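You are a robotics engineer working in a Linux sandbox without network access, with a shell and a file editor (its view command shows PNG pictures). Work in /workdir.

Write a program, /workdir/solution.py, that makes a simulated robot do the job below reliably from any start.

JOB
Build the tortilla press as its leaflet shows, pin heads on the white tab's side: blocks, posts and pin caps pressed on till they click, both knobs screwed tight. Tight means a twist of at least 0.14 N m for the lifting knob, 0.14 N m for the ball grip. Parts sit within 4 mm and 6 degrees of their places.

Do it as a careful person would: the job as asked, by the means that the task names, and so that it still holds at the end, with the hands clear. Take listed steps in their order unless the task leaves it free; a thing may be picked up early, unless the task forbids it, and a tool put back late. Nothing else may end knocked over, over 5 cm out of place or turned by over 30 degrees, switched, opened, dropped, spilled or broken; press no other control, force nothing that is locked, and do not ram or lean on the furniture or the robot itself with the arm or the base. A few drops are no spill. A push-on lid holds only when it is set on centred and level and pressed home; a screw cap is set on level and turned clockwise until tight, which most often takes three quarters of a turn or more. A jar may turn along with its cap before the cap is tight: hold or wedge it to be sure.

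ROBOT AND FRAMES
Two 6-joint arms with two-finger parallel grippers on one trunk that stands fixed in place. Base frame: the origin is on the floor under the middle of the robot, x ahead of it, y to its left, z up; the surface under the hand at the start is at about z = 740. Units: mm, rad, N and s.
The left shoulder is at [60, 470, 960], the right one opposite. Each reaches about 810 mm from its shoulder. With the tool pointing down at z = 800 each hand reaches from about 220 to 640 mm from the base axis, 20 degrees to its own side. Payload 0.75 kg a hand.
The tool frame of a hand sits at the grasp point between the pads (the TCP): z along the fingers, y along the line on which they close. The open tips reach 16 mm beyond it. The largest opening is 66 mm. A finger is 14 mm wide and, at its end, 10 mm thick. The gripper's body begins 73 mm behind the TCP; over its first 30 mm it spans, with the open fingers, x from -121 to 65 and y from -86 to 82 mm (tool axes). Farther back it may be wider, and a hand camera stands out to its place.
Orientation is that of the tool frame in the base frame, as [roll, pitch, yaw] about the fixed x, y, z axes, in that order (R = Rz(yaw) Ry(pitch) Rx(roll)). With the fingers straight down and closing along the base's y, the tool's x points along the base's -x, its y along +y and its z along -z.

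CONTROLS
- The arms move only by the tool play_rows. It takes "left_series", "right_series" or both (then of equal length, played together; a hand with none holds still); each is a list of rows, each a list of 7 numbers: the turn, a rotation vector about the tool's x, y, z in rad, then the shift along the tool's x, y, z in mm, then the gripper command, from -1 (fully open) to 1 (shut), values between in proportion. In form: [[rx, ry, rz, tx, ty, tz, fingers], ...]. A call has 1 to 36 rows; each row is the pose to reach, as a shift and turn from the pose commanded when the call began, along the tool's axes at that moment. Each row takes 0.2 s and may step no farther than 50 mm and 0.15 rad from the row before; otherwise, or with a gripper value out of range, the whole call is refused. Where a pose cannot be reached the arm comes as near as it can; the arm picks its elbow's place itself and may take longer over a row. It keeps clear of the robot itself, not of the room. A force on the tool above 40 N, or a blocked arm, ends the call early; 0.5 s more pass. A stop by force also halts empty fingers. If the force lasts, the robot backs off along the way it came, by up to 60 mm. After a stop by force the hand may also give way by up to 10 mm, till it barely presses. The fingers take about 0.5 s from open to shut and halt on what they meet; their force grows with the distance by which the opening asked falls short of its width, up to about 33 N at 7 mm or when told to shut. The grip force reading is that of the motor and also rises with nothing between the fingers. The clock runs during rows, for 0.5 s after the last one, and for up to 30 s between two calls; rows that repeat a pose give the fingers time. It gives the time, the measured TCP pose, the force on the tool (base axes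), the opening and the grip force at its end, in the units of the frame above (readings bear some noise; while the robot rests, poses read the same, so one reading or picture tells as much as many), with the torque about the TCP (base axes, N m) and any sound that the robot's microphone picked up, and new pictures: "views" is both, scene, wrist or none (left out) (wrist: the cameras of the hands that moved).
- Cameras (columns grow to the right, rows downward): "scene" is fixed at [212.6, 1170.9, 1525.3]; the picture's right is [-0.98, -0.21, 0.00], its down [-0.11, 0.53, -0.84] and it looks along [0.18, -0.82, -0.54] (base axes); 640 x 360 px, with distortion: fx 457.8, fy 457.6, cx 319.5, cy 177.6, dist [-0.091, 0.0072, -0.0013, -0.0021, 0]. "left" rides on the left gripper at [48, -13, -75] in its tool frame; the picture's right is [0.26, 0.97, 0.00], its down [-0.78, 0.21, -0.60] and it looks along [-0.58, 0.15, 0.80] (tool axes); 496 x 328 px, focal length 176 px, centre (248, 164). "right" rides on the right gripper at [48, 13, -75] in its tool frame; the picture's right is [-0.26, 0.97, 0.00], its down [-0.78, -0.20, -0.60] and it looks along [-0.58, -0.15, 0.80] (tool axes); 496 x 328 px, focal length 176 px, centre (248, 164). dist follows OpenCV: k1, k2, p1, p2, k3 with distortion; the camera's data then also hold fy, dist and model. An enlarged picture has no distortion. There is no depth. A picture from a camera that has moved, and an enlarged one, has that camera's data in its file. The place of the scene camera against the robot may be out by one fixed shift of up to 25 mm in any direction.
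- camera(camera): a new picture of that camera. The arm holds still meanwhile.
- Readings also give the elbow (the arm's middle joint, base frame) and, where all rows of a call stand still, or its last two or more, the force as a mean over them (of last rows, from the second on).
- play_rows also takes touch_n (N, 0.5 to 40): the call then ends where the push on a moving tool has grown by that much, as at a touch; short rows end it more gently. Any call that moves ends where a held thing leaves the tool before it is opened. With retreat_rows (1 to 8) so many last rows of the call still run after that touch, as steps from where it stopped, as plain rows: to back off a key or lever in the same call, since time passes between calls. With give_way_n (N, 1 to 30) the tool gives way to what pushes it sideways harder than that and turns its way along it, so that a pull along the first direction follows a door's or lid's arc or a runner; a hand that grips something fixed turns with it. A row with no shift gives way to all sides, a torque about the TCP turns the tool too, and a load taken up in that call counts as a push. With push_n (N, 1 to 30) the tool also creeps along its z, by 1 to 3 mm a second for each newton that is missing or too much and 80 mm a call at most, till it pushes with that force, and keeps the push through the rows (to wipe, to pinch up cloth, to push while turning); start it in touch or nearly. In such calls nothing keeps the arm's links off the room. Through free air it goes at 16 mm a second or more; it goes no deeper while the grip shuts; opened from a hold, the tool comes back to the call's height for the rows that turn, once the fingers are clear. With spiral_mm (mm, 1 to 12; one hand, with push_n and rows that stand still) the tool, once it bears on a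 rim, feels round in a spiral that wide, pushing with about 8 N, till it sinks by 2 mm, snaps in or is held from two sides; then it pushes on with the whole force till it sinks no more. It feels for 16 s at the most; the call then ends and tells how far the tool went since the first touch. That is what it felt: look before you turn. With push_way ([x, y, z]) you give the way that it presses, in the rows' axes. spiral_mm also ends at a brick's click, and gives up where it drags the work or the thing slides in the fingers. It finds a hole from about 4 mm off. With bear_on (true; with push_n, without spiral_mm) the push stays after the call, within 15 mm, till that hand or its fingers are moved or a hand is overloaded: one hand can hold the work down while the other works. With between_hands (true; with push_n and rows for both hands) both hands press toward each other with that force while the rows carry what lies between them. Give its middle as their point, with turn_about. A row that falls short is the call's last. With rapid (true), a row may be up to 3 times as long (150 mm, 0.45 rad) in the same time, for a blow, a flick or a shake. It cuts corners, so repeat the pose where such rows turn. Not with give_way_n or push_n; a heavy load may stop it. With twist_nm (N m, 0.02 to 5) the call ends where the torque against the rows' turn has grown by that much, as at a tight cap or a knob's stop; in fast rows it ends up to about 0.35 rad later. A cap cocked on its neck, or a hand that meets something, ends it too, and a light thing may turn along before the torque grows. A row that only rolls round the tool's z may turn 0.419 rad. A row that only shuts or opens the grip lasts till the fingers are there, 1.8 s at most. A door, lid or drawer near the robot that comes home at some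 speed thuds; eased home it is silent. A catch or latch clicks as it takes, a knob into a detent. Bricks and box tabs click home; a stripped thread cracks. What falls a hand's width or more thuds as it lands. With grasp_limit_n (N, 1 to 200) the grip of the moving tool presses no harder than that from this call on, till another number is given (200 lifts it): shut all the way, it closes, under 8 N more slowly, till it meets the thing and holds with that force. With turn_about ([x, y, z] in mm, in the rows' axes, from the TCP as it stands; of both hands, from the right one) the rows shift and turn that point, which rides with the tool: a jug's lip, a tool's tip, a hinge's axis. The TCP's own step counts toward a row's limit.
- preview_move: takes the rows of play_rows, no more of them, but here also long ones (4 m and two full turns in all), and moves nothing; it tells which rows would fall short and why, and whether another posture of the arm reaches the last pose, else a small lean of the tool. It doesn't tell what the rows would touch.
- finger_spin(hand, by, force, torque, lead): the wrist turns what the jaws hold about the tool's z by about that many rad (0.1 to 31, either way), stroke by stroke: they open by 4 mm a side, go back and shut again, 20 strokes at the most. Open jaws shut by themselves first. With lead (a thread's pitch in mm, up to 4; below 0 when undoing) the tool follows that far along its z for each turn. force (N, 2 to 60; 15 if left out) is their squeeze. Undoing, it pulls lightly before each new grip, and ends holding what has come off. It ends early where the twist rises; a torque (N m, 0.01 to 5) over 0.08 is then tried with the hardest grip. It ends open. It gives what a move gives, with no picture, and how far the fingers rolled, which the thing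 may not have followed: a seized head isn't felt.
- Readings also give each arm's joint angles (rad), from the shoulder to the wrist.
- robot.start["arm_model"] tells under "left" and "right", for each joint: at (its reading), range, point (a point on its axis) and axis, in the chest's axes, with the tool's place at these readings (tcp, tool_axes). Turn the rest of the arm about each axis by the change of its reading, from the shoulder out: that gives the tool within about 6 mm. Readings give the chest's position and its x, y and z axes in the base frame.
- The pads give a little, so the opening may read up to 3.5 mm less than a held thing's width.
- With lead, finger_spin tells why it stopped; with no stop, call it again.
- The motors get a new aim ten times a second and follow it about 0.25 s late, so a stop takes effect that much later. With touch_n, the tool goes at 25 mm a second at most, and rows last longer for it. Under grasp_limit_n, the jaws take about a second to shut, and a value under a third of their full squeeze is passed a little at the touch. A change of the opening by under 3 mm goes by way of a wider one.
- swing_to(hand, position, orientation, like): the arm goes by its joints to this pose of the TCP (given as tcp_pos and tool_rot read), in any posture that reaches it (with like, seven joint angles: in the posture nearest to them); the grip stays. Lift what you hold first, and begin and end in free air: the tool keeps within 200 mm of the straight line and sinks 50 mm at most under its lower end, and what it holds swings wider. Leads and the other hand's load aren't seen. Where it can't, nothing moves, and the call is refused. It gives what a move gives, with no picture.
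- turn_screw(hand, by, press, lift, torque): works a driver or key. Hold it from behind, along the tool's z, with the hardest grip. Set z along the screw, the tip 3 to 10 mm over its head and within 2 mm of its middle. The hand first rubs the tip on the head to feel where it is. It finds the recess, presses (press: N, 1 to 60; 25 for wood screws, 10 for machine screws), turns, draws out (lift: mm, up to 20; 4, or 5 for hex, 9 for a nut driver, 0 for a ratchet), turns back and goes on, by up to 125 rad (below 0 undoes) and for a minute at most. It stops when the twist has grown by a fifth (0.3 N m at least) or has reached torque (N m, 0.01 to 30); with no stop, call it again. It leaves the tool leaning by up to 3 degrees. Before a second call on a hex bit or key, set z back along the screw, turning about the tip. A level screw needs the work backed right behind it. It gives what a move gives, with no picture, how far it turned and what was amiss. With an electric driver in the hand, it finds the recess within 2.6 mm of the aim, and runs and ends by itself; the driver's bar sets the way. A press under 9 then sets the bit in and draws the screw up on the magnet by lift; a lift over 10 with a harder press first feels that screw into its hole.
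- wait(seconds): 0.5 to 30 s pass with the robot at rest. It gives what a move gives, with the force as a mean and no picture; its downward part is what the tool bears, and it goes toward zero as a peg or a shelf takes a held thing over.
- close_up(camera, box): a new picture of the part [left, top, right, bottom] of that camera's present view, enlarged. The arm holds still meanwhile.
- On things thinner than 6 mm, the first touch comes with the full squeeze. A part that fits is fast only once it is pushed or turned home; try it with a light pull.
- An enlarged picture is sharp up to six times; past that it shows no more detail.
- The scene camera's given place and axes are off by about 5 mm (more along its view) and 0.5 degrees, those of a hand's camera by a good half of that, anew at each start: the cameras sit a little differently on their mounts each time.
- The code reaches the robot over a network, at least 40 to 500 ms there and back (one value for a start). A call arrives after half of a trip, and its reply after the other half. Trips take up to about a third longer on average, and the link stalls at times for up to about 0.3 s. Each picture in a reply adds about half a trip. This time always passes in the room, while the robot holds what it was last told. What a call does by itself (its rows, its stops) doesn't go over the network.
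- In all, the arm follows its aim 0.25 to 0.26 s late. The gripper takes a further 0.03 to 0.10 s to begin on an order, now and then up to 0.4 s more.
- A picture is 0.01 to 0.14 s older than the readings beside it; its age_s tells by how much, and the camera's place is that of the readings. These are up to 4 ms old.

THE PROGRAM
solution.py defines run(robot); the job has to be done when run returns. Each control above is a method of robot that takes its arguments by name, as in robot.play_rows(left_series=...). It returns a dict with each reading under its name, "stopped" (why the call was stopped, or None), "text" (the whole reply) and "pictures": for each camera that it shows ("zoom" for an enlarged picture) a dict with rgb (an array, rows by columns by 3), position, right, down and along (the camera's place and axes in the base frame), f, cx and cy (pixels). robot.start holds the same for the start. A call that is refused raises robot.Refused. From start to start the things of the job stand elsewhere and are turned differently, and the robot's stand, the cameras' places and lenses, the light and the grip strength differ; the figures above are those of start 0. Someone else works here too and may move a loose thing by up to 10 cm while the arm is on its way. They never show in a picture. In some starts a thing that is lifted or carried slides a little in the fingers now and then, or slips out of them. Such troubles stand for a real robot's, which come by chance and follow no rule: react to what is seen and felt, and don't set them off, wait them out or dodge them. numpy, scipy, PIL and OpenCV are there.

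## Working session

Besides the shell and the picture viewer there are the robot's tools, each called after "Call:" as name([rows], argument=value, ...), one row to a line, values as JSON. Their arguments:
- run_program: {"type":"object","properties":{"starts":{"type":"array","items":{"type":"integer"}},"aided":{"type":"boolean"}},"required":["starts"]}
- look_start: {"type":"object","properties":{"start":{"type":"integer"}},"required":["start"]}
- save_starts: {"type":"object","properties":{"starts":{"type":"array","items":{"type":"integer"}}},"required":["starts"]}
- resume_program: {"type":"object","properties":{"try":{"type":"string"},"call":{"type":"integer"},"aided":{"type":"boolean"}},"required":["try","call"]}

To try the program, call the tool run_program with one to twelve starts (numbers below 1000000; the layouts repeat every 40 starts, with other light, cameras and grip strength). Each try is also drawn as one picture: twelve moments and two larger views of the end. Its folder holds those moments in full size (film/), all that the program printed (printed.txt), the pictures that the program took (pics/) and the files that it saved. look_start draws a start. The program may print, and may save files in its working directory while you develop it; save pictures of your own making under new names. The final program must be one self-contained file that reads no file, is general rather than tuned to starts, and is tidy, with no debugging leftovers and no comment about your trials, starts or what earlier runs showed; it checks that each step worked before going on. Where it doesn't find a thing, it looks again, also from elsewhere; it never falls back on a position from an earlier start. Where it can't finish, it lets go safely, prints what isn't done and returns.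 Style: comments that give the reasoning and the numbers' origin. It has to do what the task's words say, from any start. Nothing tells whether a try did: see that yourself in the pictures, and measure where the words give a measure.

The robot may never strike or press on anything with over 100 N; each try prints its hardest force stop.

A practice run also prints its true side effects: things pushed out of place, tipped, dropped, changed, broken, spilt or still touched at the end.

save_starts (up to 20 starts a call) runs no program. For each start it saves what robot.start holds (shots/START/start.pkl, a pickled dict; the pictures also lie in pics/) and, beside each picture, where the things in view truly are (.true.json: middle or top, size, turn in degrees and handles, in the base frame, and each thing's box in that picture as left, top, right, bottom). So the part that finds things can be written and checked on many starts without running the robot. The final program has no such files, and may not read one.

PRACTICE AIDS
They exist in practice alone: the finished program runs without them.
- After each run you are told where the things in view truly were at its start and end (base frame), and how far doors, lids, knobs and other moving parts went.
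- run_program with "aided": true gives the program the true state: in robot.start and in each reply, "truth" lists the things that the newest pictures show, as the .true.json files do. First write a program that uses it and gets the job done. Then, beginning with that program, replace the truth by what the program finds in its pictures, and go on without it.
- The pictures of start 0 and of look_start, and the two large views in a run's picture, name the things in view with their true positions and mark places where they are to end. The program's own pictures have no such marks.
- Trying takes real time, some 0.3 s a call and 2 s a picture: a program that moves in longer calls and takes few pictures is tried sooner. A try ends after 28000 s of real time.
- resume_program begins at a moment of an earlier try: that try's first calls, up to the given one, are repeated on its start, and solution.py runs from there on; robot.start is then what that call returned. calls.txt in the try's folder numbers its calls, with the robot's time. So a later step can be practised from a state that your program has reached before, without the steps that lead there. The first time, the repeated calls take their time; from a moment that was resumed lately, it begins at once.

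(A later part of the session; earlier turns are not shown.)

```bash
cd /workdir; cat src/f_world.py src/d_belief.py
```

```text
# ----------------------------------------------------------------------------------------------
# The room: what is in the way, and what the cameras see of it
# ----------------------------------------------------------------------------------------------
FOREARM_SHAPE = Shape([box((-35, 35), (-35, 35), (-30, FOREARM))], margin=5)


def gap_between(shape, pose, others, enough):
    """The clearance between a shape and others, or enough."""
    points = apply(pose, shape.skin)
    low, high = points.min(0), points.max(0)
    for other, other_pose in others:
        middle = apply(other_pose, other.middle)
        if enough > 0 and np.linalg.norm(middle - middle.clip(low, high)) < other.reach + enough:
            enough = other.distance(apply(inv(other_pose), points), enough)
            enough = shape.distance(apply(inv(pose) @ other_pose, other.skin), enough)
    return enough


def nearest(shape, pose, others, enough):
    """The same, with the table among the others."""
    return gap_between(shape, pose, others, min(enough, (shape.skin @ pose[2, :3]).min() + pose[2, 3] - TABLE))


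def least_support(kind):
    """True fits have a support of 0.65 and more, false ones up to 0.55. Steel shows its edges less well."""
    return 0.35 if kind in PIN_LENGTH else 0.58


class World:
    def __init__(self, robot):
        self.link, self.belief, self.things = Link(robot), Belief(), []
        self.corner = np.full(2, np.inf)   # of the table, nearest and farthest right, once it has been seen
        self.arms = self.link.arms = [Arm(self.link, self.belief, self.corner, side, robot.start) for side in ("left", "right")]

    def other(self, arm):
        return self.arms[arm is self.arms[0]]

    def all(self, kind):
        return [thing for thing in self.things if thing.kind == kind]

    # Moving about
    def obstacles(self, arm=None, skip=()):
        found = [(thing.shape, thing.pose) for thing in self.things if thing not in skip and not (arm and thing is arm.load)]
        if arm:
            other = self.other(arm)
            posture = other.true_posture(other.q)
            found += [(hand(round(other.gap)), other.pose), (FOREARM_SHAPE, frame(posture.fore, posture.elbow))]
        return found

    def tops(self, skip, margin):
        """A function that tells how high the things within a margin of points stand. Beyond the
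        table's edges, and by the leaflet and the next kit, nothing can be put down."""
        image = np.full((330, 200), TABLE, np.float32)
        pieces = [apply(pose, piece.corners) for shape, pose in self.obstacles(skip=skip) for piece in shape.pieces]
        for corners in sorted(pieces, key=lambda corners: corners[:, 2].max()):
            outline = cv2.convexHull(np.round((corners[:, :2] - (100, -500)) / 4).astype(np.int32))
            cv2.fillConvexPoly(image, outline, float(corners[:, 2].max()))
        image = cv2.dilate(image, cv2.getStructuringElement(cv2.MORPH_ELLIPSE, (margin // 2 + 1,) * 2))

        def tops(points, edges=True):
            cells = np.round((points[..., :2] - (100, -500)) / 4).astype(int).clip(0, (199, 329))
            off = edges & ((points[..., :2] < self.corner + margin + 5) | (points[..., :2] > self.corner + (385, 755))).any(-1)
            return np.where(off, np.inf, image[cells[..., 1], cells[..., 0]])

        return tops

    def distances(self, things):
        """A function that tells how far points lie from these things, seen from above; negative inside."""
        image = np.ones((660, 400), np.uint8)
        for thing in things:
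            outline = cv2.convexHull(np.round((apply(thing.pose, thing.shape.corners)[:, :2] - (100, -500)) / 2).astype(np.int32))
            cv2.fillConvexPoly(image, outline, 0)
        image = 2 * (cv2.distanceTransform(image, cv2.DIST_L2, 5) - cv2.distanceTransform(1 - image, cv2.DIST_L2, 5)).clip(-99, 99)

        def distances(points):
            cells = np.round((points[..., :2] - (100, -500)) / 2).astype(int).clip(0, (399, 659))
            return image[cells[..., 1], cells[..., 0]]

        return distances

    def clearance(self, arm, tools, enough, skip=()):
        """How near the hand and its load come to anything in these poses, or enough."""
        if not arm.has_room(np.array(tools), 10).all():
            return 0.0
        obstacles = self.obstacles(arm, skip)
        for tool in tools:
            enough = nearest(hand(round(max(arm.gap, arm.opening))), tool, obstacles, enough)
            if arm.load:
                enough = nearest(arm.load.shape, tool @ arm.load.place.value, obstacles, enough)
        return enough

    def travel(self, arm, goal):
        """Up, across by the joints, and down; no higher than is needed to pass 20 mm clear of
        everything, so that a part that slips has no long fall."""
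        start = arm.pose
        lowest = min(start[2, 3], goal[2, 3])
        for height in np.arange(lowest, max(lowest + 1, TABLE + 300), 20):
            first, last = arm.raised(start, height), arm.raised(goal, height)
            a, b = arm.solve(first), arm.solve(last)
            coarse = [arm.pose_at(q) for q in np.linspace(a, b, 9)]
            steps = np.array([difference(*pair) for pair in zip(coarse, coarse[1:])]).reshape(8, 2, 3)
            count = int(8 * (np.linalg.norm(steps, axis=2) / [44, 0.135]).max()) + 1
            if self.clearance(arm, [arm.pose_at(q) for q in np.linspace(a, b, 2 * count + 1)], 20) >= 20:
                break
        path = [arm.q] + ([] if first is start else arm.line(first, 200, ease=False))
        path += list(np.linspace(a, b, count + 1)[1:])
        path += [] if last is goal else arm.line(goal, 200, ease=False, start=last)
        # Shorter steps at the end, so that the arm doesn't swing past the goal.
        arm.follow(path[1:-1] + [path[-2] + share * (path[-1] - path[-2]) for share in (0.6, 0.9, 1.0)])
        arm.take_stock()

    def park(self, arm):
        goal = frame(DOWN, (330, 440 * arm.sign, TABLE + 270))
        if np.linalg.norm(arm.pose[:3, 3] - goal[:3, 3]) > 50:
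            self.travel(arm, goal)

    # Seeing
    def blockers(self, arm, thing):
        back = inv(arm.eye)
        others = self.obstacles(arm, [thing])
        if arm.load not in (None, thing):
            others.append((arm.load.shape, arm.load.pose))
        return [(fingers(round(arm.gap)), inv(arm.mount.value))] + [(shape, back @ pose) for shape, pose in others]

    def expect(self, arm, thing):
        """Where a thing should show in the camera's frame, the rates, and how sure that is. Its edges
        show within 0.15 mm of where they are, or 0.5 mm on steel, and its distance within 0.6 %."""
        guess, rates = relative(arm.known_eye(), thing.known())
        blur, sight = 0.5 if thing.kind in PIN_LENGTH else 0.15, np.r_[inv(guess)[:3, 3] - thing.shape.middle, 0, 0, 0]
        own = spread_of(blur / 2, blur / thing.shape.reach / DEG) + 0.006 ** 2 * np.outer(sight, sight)
        return guess, rates, self.belief.spread(rates) + own

    def frame_up(self, arm, thing, start=None):
        """A picture of what can be seen of a thing."""
        guess, _, spread = self.expect(arm, thing)
        if start is not None:
            guess, spread = inv(arm.eye) @ start, spread_of(1, 1)
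        outline = Outline(arm.lens, thing.shape, guess, self.blockers(arm, thing), spacing=2)
        points = apply(arm.eye @ guess, outline.points if len(outline.points) > 3 else thing.shape.corners)
        return arm.shoot(points, 4 + 2.5 * np.sqrt(np.trace(spread[:3, :3]) / 2))

    def see(self, arm, thing, start=None):
        """Finds a thing near where it is expected, or near a start, and learns from it."""
        picture = self.frame_up(arm, thing, start)
        guess, rates, spread = self.expect(arm, thing)
        fitting = functools.partial(Fit, [picture], thing.shape, guess, spread, self.blockers(arm, thing))
        # Stronger edges nearby can draw a wide search off, most of all from the dark plate on the dark
        # base. So narrow searches are made too.
        starts = [guess]
        if thing.kind in HINGED and isinstance(thing.holder, Thing):
            starts = [guess @ swung(thing.kind, degrees) for degrees in np.arange(-4.5, 5, 1.5)]
        fits = [fitting(start if start is None else inv(arm.eye) @ start)] + [fitting(pose, near=True) for pose in starts]
        fit = max(fits, key=lambda fit: fit.merit)
        found = fit.support >= least_support(thing.kind) and fit.surprise < 5.5
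        if found:
            self.belief.settle(rates, spread, own_difference(guess, fit.pose), fit.spread)
        return found

    def best_of(self, arm, thing, shape, picture, guesses, riders=()):
        """Of several (pose in the room, spread) guesses for a thing, the one that fits best: its
        index and its fit. A few edges fit anywhere, so they count for less. Riders only hide it."""
        back, blockers = inv(arm.eye), self.blockers(arm, thing)
        fits = [Fit([picture], shape, back @ pose, spread,
                    blockers + [(part.shape, back @ pose @ inv(thing.pose) @ part.pose) for part in riders])
                for pose, spread in guesses]
        for fit in fits:
            fit.support *= min(fit.count / 40, 1) * (fit.surprise < 5.5)
        return max(enumerate(fits), key=lambda entry: entry[1].merit)

    def in_sight(self, arm, thing):
        """How many mm of a thing's edges the camera should see."""
        outline = Outline(arm.lens, thing.shape, self.expect(arm, thing)[0], self.blockers(arm, thing), most=2000)
        return np.sum(4 / outline.scale)

    def find_fingers(self, arm):
        """The fingertips in the picture tell how the camera sits on the hand."""
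        shape = fingers(round(arm.gap))
        picture = arm.shoot(apply(arm.pose, [(0, side * (arm.gap / 2 + 8), 8) for side in (1, -1)]), 12)
        guess, rates = relative(arm.known_eye(), arm.known())
        spread = self.belief.spread(rates) + spread_of(0.3, 0.1)
        fit = Fit([picture], shape, guess, spread)
        if fit.support > 0.6:
            self.belief.settle(rates, spread, own_difference(guess, fit.pose), fit.spread)
        return fit.support > 0.6

    def overlook(self, target, distance, arms, heading=0.0):
        """Brings a camera to where it has a point in the open band above the fingers, and gives its
        arm. If it can, it looks from the robot's side, or from so many degrees round from there."""
        views = []
        for arm, yaw, lean in itertools.product(arms, range(-180, 180, 20), (0, 10, 20, 32, 44, -12, -24)):
            R = rot((heading + yaw) * DEG * Z) @ DOWN @ rot(-lean * DEG * Y)
            sight = np.array([-np.sin(13 * DEG), 0, np.cos(13 * DEG)])
            tool = frame(R, target - R @ (arm.mount.value[:3, 3] + distance * sight))
            views.append((arm.effort(tool) + abs(yaw) / 60 + (lean / 30) ** 2, arm, tool))
        for cost, arm, tool in sorted(views, key=lambda view: view[0]):
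            if np.isfinite(cost) and nearest(hand(OPEN), tool, self.obstacles(), 25) >= 25:
                self.park(self.other(arm))
                arm.opening = OPEN
                self.travel(arm, tool)
                return arm
        return None
# ----------------------------------------------------------------------------------------------
# What is known: a Kalman filter over the arms' errors and the poses of all things
# ----------------------------------------------------------------------------------------------
class Belief:
    """The unknowns come in sixes. Each six belongs to an Offset, which holds its best value."""
    SIZE = 6 * 32

    def __init__(self):
        self.cover, self.offsets = np.zeros((self.SIZE, self.SIZE)), []

    def spread(self, rates):
        return rates @ self.cover @ rates.T

    def settle(self, rates, before, change, after):
        """Something that depends on the unknowns by these rates was known with the covariance
        before. A measurement changed it, and left the covariance after."""
        gain = self.cover @ rates.T @ np.linalg.inv(before)
        for offset, step in zip(self.offsets, (gain @ change).reshape(-1, 6)):
            offset.nudge(step)
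        cover = self.cover - gain @ (before - after) @ gain.T
        self.cover = (cover + cover.T) / 2

    def observe(self, rates, miss, errors):
        before = self.spread(rates) + np.diag(np.square(errors))
        self.settle(rates, before, np.asarray(miss, float), 0 * before)


class Offset:
    """Six unknowns: a pose, or a value for each joint."""

    def __init__(self, belief, value, spread):
        self.belief, self.slot = belief, slice(6 * len(belief.offsets), 6 * len(belief.offsets) + 6)
        belief.offsets.append(self)
        self.rates = np.eye(belief.SIZE)[self.slot]
        self.reset(value, spread)

    def nudge(self, step):
        self.value = nudged(self.value, step) if self.value.ndim == 2 else self.value + step

    def loosen(self, spread, keep=1.0):
        self.belief.cover[self.slot] *= keep
        self.belief.cover[:, self.slot] *= keep
        self.belief.cover[self.slot, self.slot] += spread

    def reset(self, value, spread):
        self.value = np.array(value, float)
        self.loosen(spread, keep=0.0)

    def follow(self, value, rates):
        """From now on it stands for something that depends on the unknowns by these rates."""
        change = np.eye(self.belief.SIZE)
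        change[self.slot] = rates
        self.value, self.belief.cover = value, change @ self.belief.cover @ change.T

    def upon(self, pose, rates):
        return pose @ self.value, carry(self.value) @ rates + self.rates


def relative(outer, inner):
    """One (pose, rates) pair as seen from another."""
    pose = inv(outer[0]) @ inner[0]
    return pose, inner[1] - carry(pose) @ outer[1]


ROOM = (np.eye(4), np.zeros((6, Belief.SIZE)))


class Thing:
    """A part. It rides on its holder: an arm, another part, or nothing."""

    def __init__(self, belief, kind, pose, spread):
        self.kind, self.holder, self.place = kind, None, Offset(belief, pose, spread)
        self.turned = 0.0   # how far it has been screwed on, at the most

    def shape(self):
        return SHAPES[self.kind]

    @property
    def pose(self):
        return self.place.value if self.holder is None else self.holder.pose @ self.place.value

    @property
    def root(self):
        return self.holder.root if isinstance(self.holder, Thing) else self

    @property
    def middle(self):
        return apply(self.pose, self.shape.middle)

    def known(self):
        return self.place.upon(*(ROOM if self.holder is None else self.holder.known()))

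    def ride_on(self, holder):
        self.place.follow(*relative(ROOM if holder is None else holder.known(), self.known()))
        self.holder = holder

    @contextlib.contextmanager
    def supposed_at(self, place):
        believed, self.place.value = self.place.value, place
        try:
            yield
        finally:
            self.place.value = believed

    def loosen(self, shifts, degrees):
        """It may have moved by so much, about its middle and along the room's axes."""
        self.place.loosen(carried(spread_of(shifts, degrees), inv(shift(*self.middle)) @ self.pose))
```

```bash
cd /workdir; cat src/b_parts.py; cat src/c_vision.py
```

```text
# ----------------------------------------------------------------------------------------------
# The kit. Sizes are measured from close pictures of the parts. All parts that stand have their
# origin in the middle of their foot; on the press, x runs from the hinge to the posts and the
# white tab lies towards -y. Pins and caps have z along the way in which the pins go in.
# ----------------------------------------------------------------------------------------------
TABLE = 740.0
ACROSS = turn(-np.pi / 2 * X)        # lays z along +y
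HALF_TURN = turn(np.pi * Z)
DOWN = np.diag([-1.0, 1.0, -1.0])    # a tool that points down and closes along y
FEET = 2.0                           # the base's board stands this far above the table
DECK = 20.0                          # the base's top
DOWEL, STUD = 10.5, 11.5             # how far dowels and studs stand out
AXLE_X = 92.0                        # both pins lie this far from the middle
HINGE_ROW, POST_ROW = 30.0, 19.0     # the dowel rows' distances from the middle line
HINGE_HOLE, POST_HOLE = 12.0, 50.0   # the holes' heights in block and post
HEAD = 12.0                          # a pin head's length
PIN_LENGTH = {"long pin": 86.0, "short pin": 64.0}
PLATE_STUD, LEVER_STUD = np.array([40.0, -51.9, 18.0]), np.array([-97.3, 0.0, 20.0])
STUDS = {"knob": PLATE_STUD, "ball": LEVER_STUD}
THREADS = {"knob": 6, "ball": 4}     # each slips onto its stud till it is so many turns from home
PITCH = 1.0
LEVER_HOLE = 102.5
# Where the parts belong on the base. A cap sits 1 mm from the block or post.
UPRIGHT_SEATS = [(kind, shift(end * AXLE_X, side * row, DECK))
                 for kind, end, row in (("block", -1, HINGE_ROW), ("post", 1, POST_ROW)) for side in (1, -1)]
DISC_SEAT, PLATE_SEAT, LEVER_SEAT = shift(z=17), shift(z=22), shift(AXLE_X - LEVER_HOLE, 0, 60)
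# Plate and lever: their seat, their hole, their tail (which swings farthest), and their pin.
Hinged = collections.namedtuple("Hinged", "seat hole tail pin")
HINGED = {"plate": Hinged(PLATE_SEAT, -AXLE_X * X, 60 * X, "long pin"),
          "lever": Hinged(LEVER_SEAT, LEVER_HOLE * X, -100 * X, "short pin")}
PIN_SEATS = {"long pin": shift(-AXLE_X, -HINGE_ROW - 8, DECK + HINGE_HOLE) @ ACROSS,
             "short pin": shift(AXLE_X, -POST_ROW - 8, DECK + POST_HOLE) @ ACROSS}
CAP_SEATS = {kind: PIN_SEATS[kind] @ shift(z=length - 9) for kind, length in PIN_LENGTH.items()}


def swung(kind, degrees):
    """A swing of the plate or the lever round its hole. The pins' play allows about 3 degrees."""
    return shift(*HINGED[kind].hole) @ turn(degrees * DEG * Z) @ shift(*-HINGED[kind].hole)


def cross_hole(x, z, half_width, radius=4.85):
    return [(apply(shift(x, side * half_width, z) @ ACROSS, ring(radius, 16)), side * Y) for side in (1, -1)]


def slab(outline, half_width, radius, colour):
    """An outline of (x, z) pairs, drawn out along y."""
    return Piece([(x, side * (half_width - radius), z) for x, z in outline for side in (1, -1)], radius, colour)


def arc(x, z, radius, first, last):
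    return [(x + a, z + b) for a, b, _ in ring(radius, 8, first * DEG, last * DEG)]


def stud(foot):
    return lathe([(3, -1), (3, STUD)], shift(*foot), "steel", 12, creases=False)


def base_shape():
    dowels = [lathe([(3, -1), (3, 8.4), (1.8, DOWEL)], shift(end * AXLE_X + along, side * row, DECK), "dowel", 12,
                    creases=False)
              for end, row in ((-1, HINGE_ROW), (1, POST_ROW)) for side in (1, -1) for along in (12, -12)]
    return Shape([box((-115, 115), (-75, 75), (0, DECK), 1, "dark")] + dowels)


def upright_shape(height, hole):
    return Shape([box((-20, 20), (-8, 8), (0, height), 1.2, "oak")], cross_hole(0, hole, 8))


def disc_shape():
    return Shape([lathe([(64, 0), (64, 4)], colour="white", sides=48), box((-11, 11), (-95, -62), (0, 3.6), 0, "white"),
                  box((-11, 11), (-96.5, -81.3), (0, 22), 1.5, "white")])


def plate_shape():
    tongue = slab(arc(-AXLE_X, 10, 8.2, 90, 270) + [(-67, 1.8), (-67, 18.2)], 21, 0, "dark")
    return Shape([box((-68.8, 68.8), (-70, 70), (0, 17.8), 2.2, "dark"), box((-39.6, 39.6), (-14.85, 14.85), (17, 37.6), 0.8, "oak"),
                  tongue, stud(PLATE_STUD)], cross_hole(-AXLE_X, 10, 21))


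def lever_shape():
    bar = slab(arc(LEVER_HOLE, 10, 9.9, -90, 90) + [(-112.2, 0.1), (-112.2, 19.9)], 9.9, 0, "oak")
    return Shape([bar, stud(LEVER_STUD)], cross_hole(LEVER_HOLE, 10, 10))


def pin_shape(length):
    """Bright steel mirrors what is round it, so it has no colour to go by."""
    return Shape([lathe([(8, -HEAD), (8.5, 0.5 - HEAD), (8.5, -0.5), (8, 0)], creases=False),
                  lathe([(4, -1), (4, length - 2), (2.7, length)], sides=16, creases=False)],
                 [(ring(8.2, 24) - HEAD * Z, -Z), (ring(8.2, 24), Z)])


def cap_shape():
    return Shape([lathe([(7, 0), (8, 1), (8, 14), (7, 15)], colour="red")],
                 [(ring(4.6, 16), -Z), (ring(7, 24), -Z), (ring(7, 24) + 15 * Z, Z)])


def knob_shape():
    return Shape([lathe([(12.35, 0), (12.35, 18.7), (11.15, 20)], colour="black")], [(ring(11.2, 24) + 20 * Z, Z)])


def ball_shape():
    ball = [(15 * np.sin(a), 24.5 - 15 * np.cos(a)) for a in np.linspace(0.4, np.pi - 0.01, 12)]
    return Shape([lathe(ball, colour="green", creases=False), lathe([(9, 0), (9, 14)], colour="green")])


def rest_shape():
    bars = [box((-68, 0), (y - 3.75, y + 3.75), (5, 17), 0.5, "wood") for y in (-25.8, 12.3)]
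    return Shape([box((-68, 68), (-55, 55), (0, 6), 1, "wood"), box((2, 68), (-7.5, 8), (5, 12.5), 0.5, "wood")] + bars)


def finger_pieces(gap):
    """The fingers' outline, fitted to pictures from the hands' own cameras. Each row is a cross
    section: z, x from and to, inner and outer face beyond the opening."""
    blade = [(16, -2, 8, 0, 2), (-20, -14.7, 15, 3.5, 19), (-60, -29, 23, 7.5, 38)]
    root = [(-22, -15, 17, 5, 18), (-50, -30, 30, 9, 32), (-73, -32, 32, 9, 45)]
    return [Piece([(x, side * (gap / 2 + y), z) for z, *spans in sections for x in spans[:2] for y in spans[2:]],
                  colour="black", creases=False) for sections in (blade, root) for side in (1, -1)]


@functools.lru_cache(None)
def fingers(gap):
    return Shape(finger_pieces(gap), margin=0.8, true_from=-8)


# Behind the fingers: the rail, the hand's camera, the box on the hand's back, and the wrist.
HAND_BODY = [box((-35, 35), (-86, 86), (-108, -73)), box((35, 68), (-28, 28), (-105, -68)),
             box((-121, -35), (-26, 26), (-152, -92)), box((-38, 38), (-38, 38), (-235, -108))]


@functools.lru_cache(None)
def hand(gap):
    pads = [box((-7, 7), sorted([side * gap / 2, side * (gap / 2 + 10)]), (-8, 16)) for side in (1, -1)]
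    return Shape(finger_pieces(gap) + pads + HAND_BODY, margin=3)


@functools.lru_cache(None)
def palm(gap):
    """All but the fingertips, with the space between the fingers: what stands there gets caught."""
    web = [(x, side * (gap / 2 + y), z) for z, half, y in ((-26, 17, 22), (-73, 32, 45))
           for x in (half, -half) for side in (1, -1)]
    return Shape([Piece(web)] + HAND_BODY)


SHAPES = {"base": base_shape(), "block": upright_shape(26, HINGE_HOLE), "post": upright_shape(65, POST_HOLE),
          "disc": disc_shape(), "plate": plate_shape(), "lever": lever_shape(), "cap": cap_shape(),
          "knob": knob_shape(), "ball": ball_shape(), "rest": rest_shape(),
          **{kind: pin_shape(length) for kind, length in PIN_LENGTH.items()}}
# In N, from the parts' sizes; the soft arm sinks by 2.5 mm for each.
WEIGHTS = {"plate": 3.0, "disc": 0.6, "lever": 0.6, "long pin": 0.5, "short pin": 0.4, "post": 0.3}
ROUND = ("knob", "ball", "cap", *PIN_LENGTH)


def lays_of(kind):
    """The ways in which a part can lie on the table, with its middle over the origin. The first is
    the usual one. A pin rests on its head and its tip, a fallen ball on its neck's rim."""
    tips = {"block": [0 * X, 90 * X, 90 * Y, 180 * X], "post": [0 * X, 90 * X, 90 * Y, 180 * X],
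            "knob": [0 * X, 90 * X, 180 * X], "ball": [0 * X, 75.5 * X], "cap": [-90 * X, 0 * X, 180 * X],
            "long pin": [-93 * X], "short pin": [-94 * X]}.get(kind, [0 * X])
    shape, lays = SHAPES[kind], []
    for R in map(rot, np.array(tips) * DEG):
        lowest = min((piece.corners @ R[2]).min() - piece.radius for piece in shape.pieces)
        lays.append(frame(R, (*-(R @ shape.middle)[:2], TABLE + FEET * (kind == "base") - lowest)))
    return lays


LAYS = {kind: lays_of(kind) for kind in SHAPES}


def likenesses(kind, pose):
    """The poses in which a part looks the same. A round one that lies has the first with its x level."""
    if kind in ROUND and abs(pose[2, 2]) < 0.9:
        pose = pose @ turn(np.arctan2(pose[2, 0], -pose[2, 1]) * Z)
    count = 24 if kind in ROUND else 2 if kind in ("block", "post") else 1
    return pose @ np.array([turn(2 * np.pi * k / count * Z) for k in range(count)])
# ----------------------------------------------------------------------------------------------
# Fitting shapes to the edges in pictures
# ----------------------------------------------------------------------------------------------
# Brightness and two colour differences. The colours count double: shadows and wood grain are
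# mostly steps in brightness, the outlines of the parts are steps in colour too.
OPPONENT = np.array([[0.33, 0.34, 0.33], [1.6, -1.6, 0.0], [0.8, 0.8, -1.6]], np.float32)

# The materials as Gaussians over (log R/G, log G/B, log G), with the table's own colour moved to
# TABLE_TINT: name, mean, standard deviations, correlations (first with second, first with third,
# second with third).
TABLE_TINT = np.array([0.19, 0.28])
MATERIALS = [
    ("table", (0.19, 0.28, 5.08), (0.03, 0.05, 0.25), (0.6, -0.4, -0.3)),
    ("dark", (0.34, 0.21, 4.3), (0.08, 0.11, 0.35), (0.85, 0.0, 0.0)),
    ("oak", (0.39, 0.50, 4.65), (0.08, 0.12, 0.35), (0.7, -0.4, -0.3)),
    ("white", (0.04, 0.03, 5.3), (0.04, 0.05, 0.25), (0.5, 0.0, 0.0)),
    ("grey", (0.03, -0.02, 4.6), (0.08, 0.10, 0.4), (0.7, 0.0, 0.0)),
    ("black", (0.03, -0.02, 3.5), (0.11, 0.13, 0.4), (0.6, 0.0, 0.0)),
    ("green", (-0.55, 0.42, 4.4), (0.22, 0.14, 0.4), (-0.5, 0.0, 0.0)),
    ("red", (1.05, 0.05, 3.9), (0.25, 0.10, 0.4), (0.3, -0.5, 0.0)),
]
# What each kind of piece may look like.
LOOKS = {"dark": ("dark",), "oak": ("oak",), "dowel": ("table", "oak"), "white": ("white", "grey"),
         "steel": ("white", "grey", "black"), "black": ("black", "grey"), "green": ("green",),
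         "red": ("red",), "wood": ("dark", "oak"), "table": ("table",)}


def log_colours(rgb):
    logs = np.log(np.asarray(rgb, np.float32) + 6)
    return np.stack([logs[..., 0] - logs[..., 1], logs[..., 1] - logs[..., 2], logs[..., 1]], -1)


def table_tint(rgb):
    """The colour cast of a camera, from the table's colour in a wide picture (mean shift)."""
    values, mode = log_colours(rgb[::3, ::3]).reshape(-1, 3), np.r_[TABLE_TINT, 5.1]
    for width in (1.6, 1.2, 1.0, 1.0, 1.0):
        weights = np.exp(-0.5 * (((values - mode) / (width * np.array([0.05, 0.08, 0.3]))) ** 2).sum(1))
        mode = weights @ values / (weights.sum() + 1e-9)
    return mode[:2] - TABLE_TINT


class Picture:
    def __init__(self, data, tint=(0.0, 0.0)):
        self.rgb = np.asarray(data["rgb"], np.uint8)
        self.height, self.width = self.rgb.shape[:2]
        self.f, self.centre = data["f"], np.array([data["cx"], data["cy"]]) - 0.5
        self.read = frame(square(np.array([data["right"], data["down"], data["along"]]).T),
                          data["position"])
        smooth = cv2.GaussianBlur(self.rgb.astype(np.float32), (0, 0), 0.6)
        self.colours = smooth @ OPPONENT.T
        self.logs = log_colours(smooth) - np.float32([*tint, 0])
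        self.steps, self.odds = None, None

    def looks(self, kind):
        """For each pixel the chance that it shows this kind of piece."""
        if self.odds is None:
            odds = {}
            for name, mean, deviations, (ab, ac, bc) in MATERIALS:
                cover = np.outer(deviations, deviations) * [[1, ab, ac], [ab, 1, bc], [ac, bc, 1]]
                whiten = np.linalg.inv(np.linalg.cholesky(cover)).astype(np.float32)
                far = (((self.logs - np.float32(mean)) @ whiten.T) ** 2) @ np.ones(3, np.float32)
                # Student's t with 9 degrees of freedom: shadows and glare lie far out.
                odds[name] = odds.get(name, 0) + np.linalg.det(whiten) / (1 + far / 9) ** 6
            total = sum(odds.values()) + np.float32(0.02)
            self.odds = {look: sum(odds[name] for name in names) / total for look, names in LOOKS.items()}
        return self.odds[kind]

    def project(self, points):
        return self.f * points[..., :2] / np.maximum(points[..., 2:], 1.0) + self.centre

    def rays(self, pixels):
        flat = (np.asarray(pixels, float) - self.centre) / self.f
        return np.concatenate([flat, np.ones_like(flat[..., :1])], -1)

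    def inside(self, pixels, margin=0):
        return ((pixels >= margin) & (pixels <= np.array([self.width, self.height]) - 1 - margin)).all(-1)

    def sample(self, image, pixels):
        flat = pixels.reshape(len(pixels), -1, 2).astype(np.float32)
        values = cv2.remap(image, flat, None, cv2.INTER_LINEAR, borderMode=cv2.BORDER_REPLICATE)
        return values.reshape(pixels.shape[:-1] + image.shape[2:])

    def step_maps(self):
        """For 8 directions: how strong a step across that direction each pixel shows (0 to 1)."""
        if self.steps is None:
            smooth = cv2.GaussianBlur(self.colours, (0, 0), 0.7)
            level = cv2.GaussianBlur(smooth[..., 0], (0, 0), 2.0)[..., None] + 20
            du = cv2.Sobel(smooth, cv2.CV_32F, 1, 0, scale=1 / 8) / level
            dv = cv2.Sobel(smooth, cv2.CV_32F, 0, 1, scale=1 / 8) / level
            uu, uv, vv = (du * du).sum(-1), (du * dv).sum(-1), (dv * dv).sum(-1)
            self.steps = np.zeros((8,) + uu.shape, np.float32)
            for k in range(8):
                c, s = np.cos(k * np.pi / 8), np.sin(k * np.pi / 8)
                across = c * c * uu + 2 * c * s * uv + s * s * vv
                along = uu + vv - across
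                strength = np.sqrt(np.maximum(across - 4 * along, 0))
                self.steps[k] = cv2.dilate(strength / (strength + 0.04), np.ones((3, 3)))
        return self.steps

    def find_steps(self, pixels, normals, kinds, span):
        """The four best steps within span pixels across each point: offsets, appeal and strengths.
        On an outline, a step appeals in full only where the piece's colour ends at it."""
        offsets = np.arange(-span - 2, span + 3)
        tangents = normals[:, ::-1] * [1, -1]
        grid = (pixels[:, None, None] + offsets[:, None, None] * normals[:, None, None]
                + np.array([-1.5, 0, 1.5])[:, None] * tangents[:, None, None])
        profile = self.sample(self.colours, grid).mean(2)
        slope = np.linalg.norm(profile[:, 2:] - profile[:, :-2], axis=-1) / 2
        before, peak, after = slope[:, :-2], slope[:, 1:-1], slope[:, 2:]
        level = (profile[:, :-4, 0] + profile[:, 4:, 0]) / 2 + 20
        strength = np.where((peak > before) & (peak >= after), peak / level, 0)
        at = offsets[2:-2] + np.clip((after - before) / (2 * (2 * peak - before - after) + 1e-6), -0.5, 0.5)
        strength = strength ** 2 / (strength ** 2 + 0.035 ** 2)
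        appeal = strength.copy()
        for kind in set(kinds) - {""}:
            which = kinds == kind
            own = self.sample(self.looks(kind), grid[which]).mean(2)
            appeal[which] *= 0.2 + 0.8 * np.clip(1.5 * (own[:, :-4] - own[:, 4:]), 0, 1)
            strength[which] *= 0.6 + 0.4 * np.clip(2 * own[:, :-4], 0, 1)
        best = np.argsort(-appeal, 1)[:, :4]
        return [np.take_along_axis(values, best, 1) for values in (at, appeal, strength)]


class Outline:
    """Points along the visible edges of a shape in one picture."""

    def __init__(self, picture, shape, pose, blockers=(), spacing=4.0, most=400):
        """pose and the blockers' poses are given in the camera's frame."""
        eye = inv(pose)[:3, 3]
        starts, ends, out, piece = shape.edges(eye)
        a, b = apply(pose, starts), apply(pose, ends)
        length = np.linalg.norm(picture.project(a) - picture.project(b), axis=1)
        length = np.minimum(length, 3 * picture.width) * (np.maximum(a[:, 2], b[:, 2]) > 20)
        total = np.r_[0, np.cumsum(length)]
        along = np.arange(spacing / 2, total[-1], spacing)
        edge = np.searchsorted(total, along, "right") - 1
        share = (along - total[edge]) / length[edge]
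        points = starts[edge] + share[:, None] * (ends - starts)[edge]
        seen = apply(pose, points)
        keep = np.flatnonzero((seen[:, 2] > 20) & picture.inside(picture.project(seen), 4)
                              & (points[:, 2] > shape.true_from))
        keep = keep[~shape.hides(points[keep], eye, piece[edge[keep]])]
        for other, other_pose in blockers:
            back = inv(other_pose)
            keep = keep[~other.hides(apply(back, seen[keep]), back[:3, 3])]
        self.in_view = len(keep) / max(len(along), 1)
        if len(keep) > most:
            spacing *= len(keep) / most
            keep = keep[np.linspace(0, len(keep) - 1, most).astype(int)]
        edge = edge[keep]
        self.scale = picture.f / seen[keep, 2]
        # Neighbouring points err alike: 32 pixels or 12 mm of an edge are worth one reading.
        self.worth = spacing / np.maximum(32, 12 * self.scale)
        self.picture, self.points, self.piece = picture, points[keep], piece[edge]
        self.ways, self.out = unit(ends - starts)[edge], out[edge]
        self.pixels = picture.project(seen[keep])
        tangents = unit(picture.project(apply(pose, self.points + 0.1 * self.ways)) - self.pixels)
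        self.normals = tangents[:, ::-1] * [1, -1]
        outward = picture.project(apply(pose, self.points + 0.1 * self.out)) - self.pixels
        self.normals *= np.where(np.sum(outward * self.normals, 1) < 0, -1, 1)[:, None]
        self.outer = self.out.any(1)
        self.kinds = np.where(self.outer, np.array([p.colour or "" for p in shape.pieces])[self.piece], "")

    def best_shift(self, reach):
        """The shift in pixels, up to reach, that lays the outline best on the picture's steps."""
        maps = self.picture.step_maps()
        bins = np.round(np.arctan2(self.normals[:, 1], self.normals[:, 0]) / (np.pi / 8)).astype(int) % 8
        rim, size = reach + 4, 2 * reach + 1
        padded = np.pad(maps, ((0, 0), (rim, rim), (rim, rim)), constant_values=0.2)
        own = {kind: np.pad(self.picture.looks(kind), rim, mode="edge") for kind in set(self.kinds) - {""}}

        def window(image, pixel):
            u, v = np.round(pixel).astype(int) + 4
            return image[v:v + size, u:u + size]

        score = np.zeros((size, size), np.float32)
        for k, pixel, normal, kind in zip(bins, self.pixels, self.normals, self.kinds):
            if kind:
                ends = window(own[kind], pixel - 3 * normal) - window(own[kind], pixel + 3 * normal)
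                score += window(padded[k], pixel) * (0.2 + 0.8 * np.maximum(ends, 0))
            else:
                score += 0.4 * window(padded[k], pixel)
        score = cv2.GaussianBlur(score, (0, 0), 1.0)
        v, u = np.mgrid[-reach:reach + 1, -reach:reach + 1]
        best = np.argmax(score * (1 - 0.15 * (u * u + v * v) / reach ** 2))
        return np.array([u.flat[best], v.flat[best]], float)

    def rates(self, pose):
        """Pixels that each point moves in u and v for a shift and turn of the shape in its own axes."""
        seen = apply(pose, self.points)
        slope = np.zeros((len(seen), 2, 3))
        slope[:, 0, 0] = slope[:, 1, 1] = 1
        slope[:, :, 2] = -seen[:, :2] / seen[:, 2:]
        slope = (slope * (self.picture.f / seen[:, 2])[:, None, None]) @ pose[:3, :3]
        return np.concatenate([slope, np.cross(self.points[:, None], slope)], 2)


def nudged(pose, step):
    return pose @ frame(rot(step[3:]), step[:3])


def own_difference(A, B):
    D = inv(A) @ B
    return np.r_[D[:3, 3], rotvec(D)]


class Fit:
    """The pose of a shape in the camera's frame, from pictures taken at one place.

    spread is the covariance of the guess, as a shift and turn in the shape's own axes.
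    The search begins at start, if that is given, and stays within a few pixels of it if near is set.
    support is the share of the visible outline that found its edge, details the same without the
    shape's main piece."""

    def __init__(self, pictures, shape, guess, spread, blockers=(), start=None, near=False):
        self.pose = guess if start is None else start
        self.support, self.details, self.count, self.spread = 0.0, 0.0, 0, spread
        weight = np.linalg.inv(spread)
        widest = sorted(pictures, key=lambda picture: picture.f)[:1]
        if start is None:
            self.slide(widest[0], shape, spread, blockers)
        for used, span, widths in ((widest, 20, (12, 8, 5)), (pictures, 9, (4, 2.5, 1.5)),
                                   (pictures, 4, (1.5, 1.0, 0.8)))[near:]:
            self.outlines = [Outline(picture, shape, self.pose, blockers) for picture in used]
            self.outlines = [outline for outline in self.outlines if len(outline.points)]
            self.count = sum(len(outline.points) for outline in self.outlines)
            if self.count < 8:
                self.support = 0.0
                continue
            found = [o.picture.find_steps(o.pixels, o.normals, o.kinds, span) for o in self.outlines]
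            offsets, appeal, strengths = (np.vstack(column) for column in zip(*found))
            rates = np.vstack([np.einsum("nk,nkj->nj", o.normals, o.rates(self.pose)) for o in self.outlines])
            trust = np.concatenate([np.where(o.outer, 1.0, 0.5) * o.worth for o in self.outlines])
            scale = np.concatenate([o.scale for o in self.outlines])
            prior, step = own_difference(guess, self.pose), np.zeros(6)
            for width in np.repeat(widths, 3):
                # The shapes themselves are good to about 0.1 mm.
                error = np.hypot(0.5 * width, 0.1 * scale)
                misses = (offsets - (rates @ step)[:, None]) / error[:, None]
                odds = appeal * np.exp(-0.5 * (misses / 2) ** 2)
                shares = odds / (odds.sum(1, keepdims=True) + 0.1)
                worth = trust / error ** 2
                information = (rates.T * (shares.sum(1) * worth)) @ rates + weight
                step = np.linalg.solve(information, rates.T @ ((shares * offsets).sum(1) * worth) - weight @ prior)
            self.pose, self.spread = nudged(self.pose, step), np.linalg.inv(information)
            self.hits = (strengths * np.exp(-0.5 * (misses / 3) ** 2)).max(1)
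            self.support = float(np.average(self.hits, weights=trust))
            minor = np.concatenate([o.piece != 0 for o in self.outlines])
            self.details = self.hits[minor].sum() / (minor.sum() + 2)
        off = own_difference(guess, self.pose)
        self.surprise = float(np.sqrt(off @ weight @ off))

    @property
    def merit(self):
        return self.support * (1 + self.details / 2) * (self.surprise < 5.5)

    def slide(self, picture, shape, spread, blockers):
        """A first, wide search: the outline slides over the picture as a whole."""
        outline = Outline(picture, shape, self.pose, blockers, most=200)
        if len(outline.points) < 8:
            return
        rates = outline.rates(self.pose).mean(0)
        pixel_spread = rates @ spread @ rates.T
        reach = int(np.clip(3 * np.sqrt(np.linalg.eigvalsh(pixel_spread)[-1]), 4, 90))
        gain = spread @ rates.T @ np.linalg.inv(pixel_spread + 0.01 * np.eye(2))
        self.pose = nudged(self.pose, gain @ outline.best_shift(reach))


def carry(T):
    """Takes a small shift and turn of one frame to that of a frame which stands at T in it."""
    R, p = T[:3, :3], T[:3, 3]
    A = np.zeros((6, 6))
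    A[:3, :3] = A[3:, 3:] = R.T
    A[:3, 3:] = R.T @ np.cross(np.eye(3), p).T
    return A


def carried(spread, T):
    return carry(T) @ spread @ carry(T).T


def spread_of(shifts, degrees):
    return np.diag(np.r_[np.ones(3) * shifts, np.ones(3) * degrees * DEG] ** 2)
```

```bash
cd /workdir; cat dev/mock.py; cat dev/ed.py; cat dev/load.py; cat tr.sh
```

```text
"""A kinematic stand-in for the robot, with perfect sight: finds slips of the pen and planning failures."""
import sys; sys.path.insert(0,'/workdir/dev')
from harness import *
from prog import *
from scipy.spatial.transform import Rotation
class Refused(Exception): pass
class Mock:
    Refused=Refused
    def __init__(s,n): s.start=pickle.load(open(f'/workdir/shots/{n}/start.pkl','rb')); s.r={k:v for k,v in s.start.items() if k!='pictures'}; s.cmd={}; s.done=set(); s.turned=0; s.width=0
    def play_rows(s,**k):
        r=dict(s.r,text='',stopped=None)
        for a in S.world.arms:
            rows=k.get(a.side+'_series')
            if not rows: continue
            assert len(rows)<=36; R=np.array([[0]*6+[0]]+rows)
            T=[nudged(a.command,np.r_[x[3:6],x[:3]]) for x in R]
            for A,B in zip(T,T[1:]):
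                d=own_difference(A,B); assert np.linalg.norm(d[:3])<=50 and (np.linalg.norm(d[3:])<=.15 or np.abs(d[:5]).max()<1e-4 and abs(d[5])<.419),d
            c=a.angles(T[-1]); q=c-a.sag(c); q=c-a.sag(q)-(2*a.ways-1)*Posture(a,q).friction(); t=Posture(a,q).tool
            for x in T:
                c=a.angles(x)
                if c[2]<.25 or abs(c[5])>3.1 or abs(c[3])>2.05 or c[4]>2.2: log('OUT OF REACH',a.side,x[:3,3],c); break
            r[a.side+'_tcp_pos']=t[:3,3]; r[a.side+'_tool_rot']=Rotation.from_matrix(t[:3,:3]).as_euler('xyz')
            names=[x.name for x in traceback.extract_stack()]
            r[a.side+'_finger_gap']=a.opening if a.opening else (S.width-.5 if a.held or 'grasp' in names or 'screw' in names or 'centre' in names else 0)
            r[a.side+'_torque']=[0,0,0]; r[a.side+'_wrist_force']=[0,0,0]
            if 'screw' in names:
                if S.screwing.turned>6.28*THREADS[S.screwing.kind]: r[a.side+'_torque']=[0,0,.3]
            f=a.fitting
            if f and f.part not in s.done and a.held is f.part and (f.part.kind in('block','post') and f.short()<2 or sum('series' in x for x in k)==2): s.done.add(f.part); r['text']='heard: snap'
        r['clock']=s.r['clock']+.2*len(next(v for x,v in k.items() if 'series' in x))+.6; s.r=r; return r
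    def close_up(s,camera,box): return dict(pictures=dict(zoom=s.start['pictures'][camera]),text='')
if __name__=='__main__':
    World.see=lambda *a,**k:True; World.find_fingers=lambda *a:True
    def survey(J): cheat(J,n); a=J.world.arms[1]; a.tint=table_tint(a.shoot().rgb); J.finder.find_corner(a); print('corner',J.world.corner,'base',J.base.pose[:2,3]); J.surveyed=True
    Job.survey=survey; trace_all()
    g=Hands.come_down
    def come_down(self,*a): S.width=a[-1]; return g(self,*a)
    Hands.come_down=come_down
    h=Hands.screw
    def screw(self,part): S.screwing=part; return h(self,part)
    Hands.screw=screw
    os.makedirs('/tmp/mock',exist_ok=True)
    for n in map(int,sys.argv[1:]):
        S.truth={}; S.world=None; S.n=0; S.log=open(f'/tmp/mock/{n}.txt','w',buffering=1); t=time.time()
        try: run(Proxy(Mock(n))); print(n,S.n,round(S.clock),'cpu',round(time.time()-t),flush=True)
        except Exception: print(n); traceback.print_exc(limit=-5)
def sub(p,*pairs):
    p='/workdir/'+p; s=open(p).read()
    for a,b in zip(pairs[::2],pairs[1::2]):
        assert s.count(a)==1,(p,a,s.count(a)); s=s.replace(a,b)
    open(p,'w').write(s)
def cut(p,a,b,new):
    p='/workdir/'+p; s=open(p).read(); i=s.index(a); j=s.index(b,i+1) if b else len(s); open(p,'w').write(s[:i]+new+s[j:])
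"""Loads the source sections into one namespace, as the built program has them."""
import glob,os
def source(upto='z'):
    return '\n\n'.join(open(f).read() for f in sorted(glob.glob('/workdir/src/*.py')) if os.path.basename(f)[0]<=upto)
def load(ns,upto='z'):
    for f in sorted(glob.glob('/workdir/src/*.py')):
        if os.path.basename(f)[0]<=upto: exec(compile(open(f).read(),f,'exec'),ns)
#!/bin/bash
# compact trace: tr.sh run first last  (F=1: all fits)
awk -v a=${2:-0} -v b=${3:-99999} '$1>=a && $1<=b' runs/$1/trace.txt | { if [ -z "$F" ]; then grep -Ev "fit .* ok sup .* sur [0-2]\.|  = |pick |line_up|let_go|fetch |leave "; else cat; fi; } | sed -E 's/^ *([0-9]+) +[0-9.]+ /\1 /; s/ sd \[.*//; s/ trim \[[^]]*\]//; s/\]z\[[^]]*\]/]/g; s/ True//; s/ +/ /g; s/\[ /[/g; s/ \]/]/g; s/\. / /g; s/\.\]/]/g; s/\.0([],])/\1/g; s/, \{\}//g; s/, /,/g' | cut -c1-${W:-200}
```

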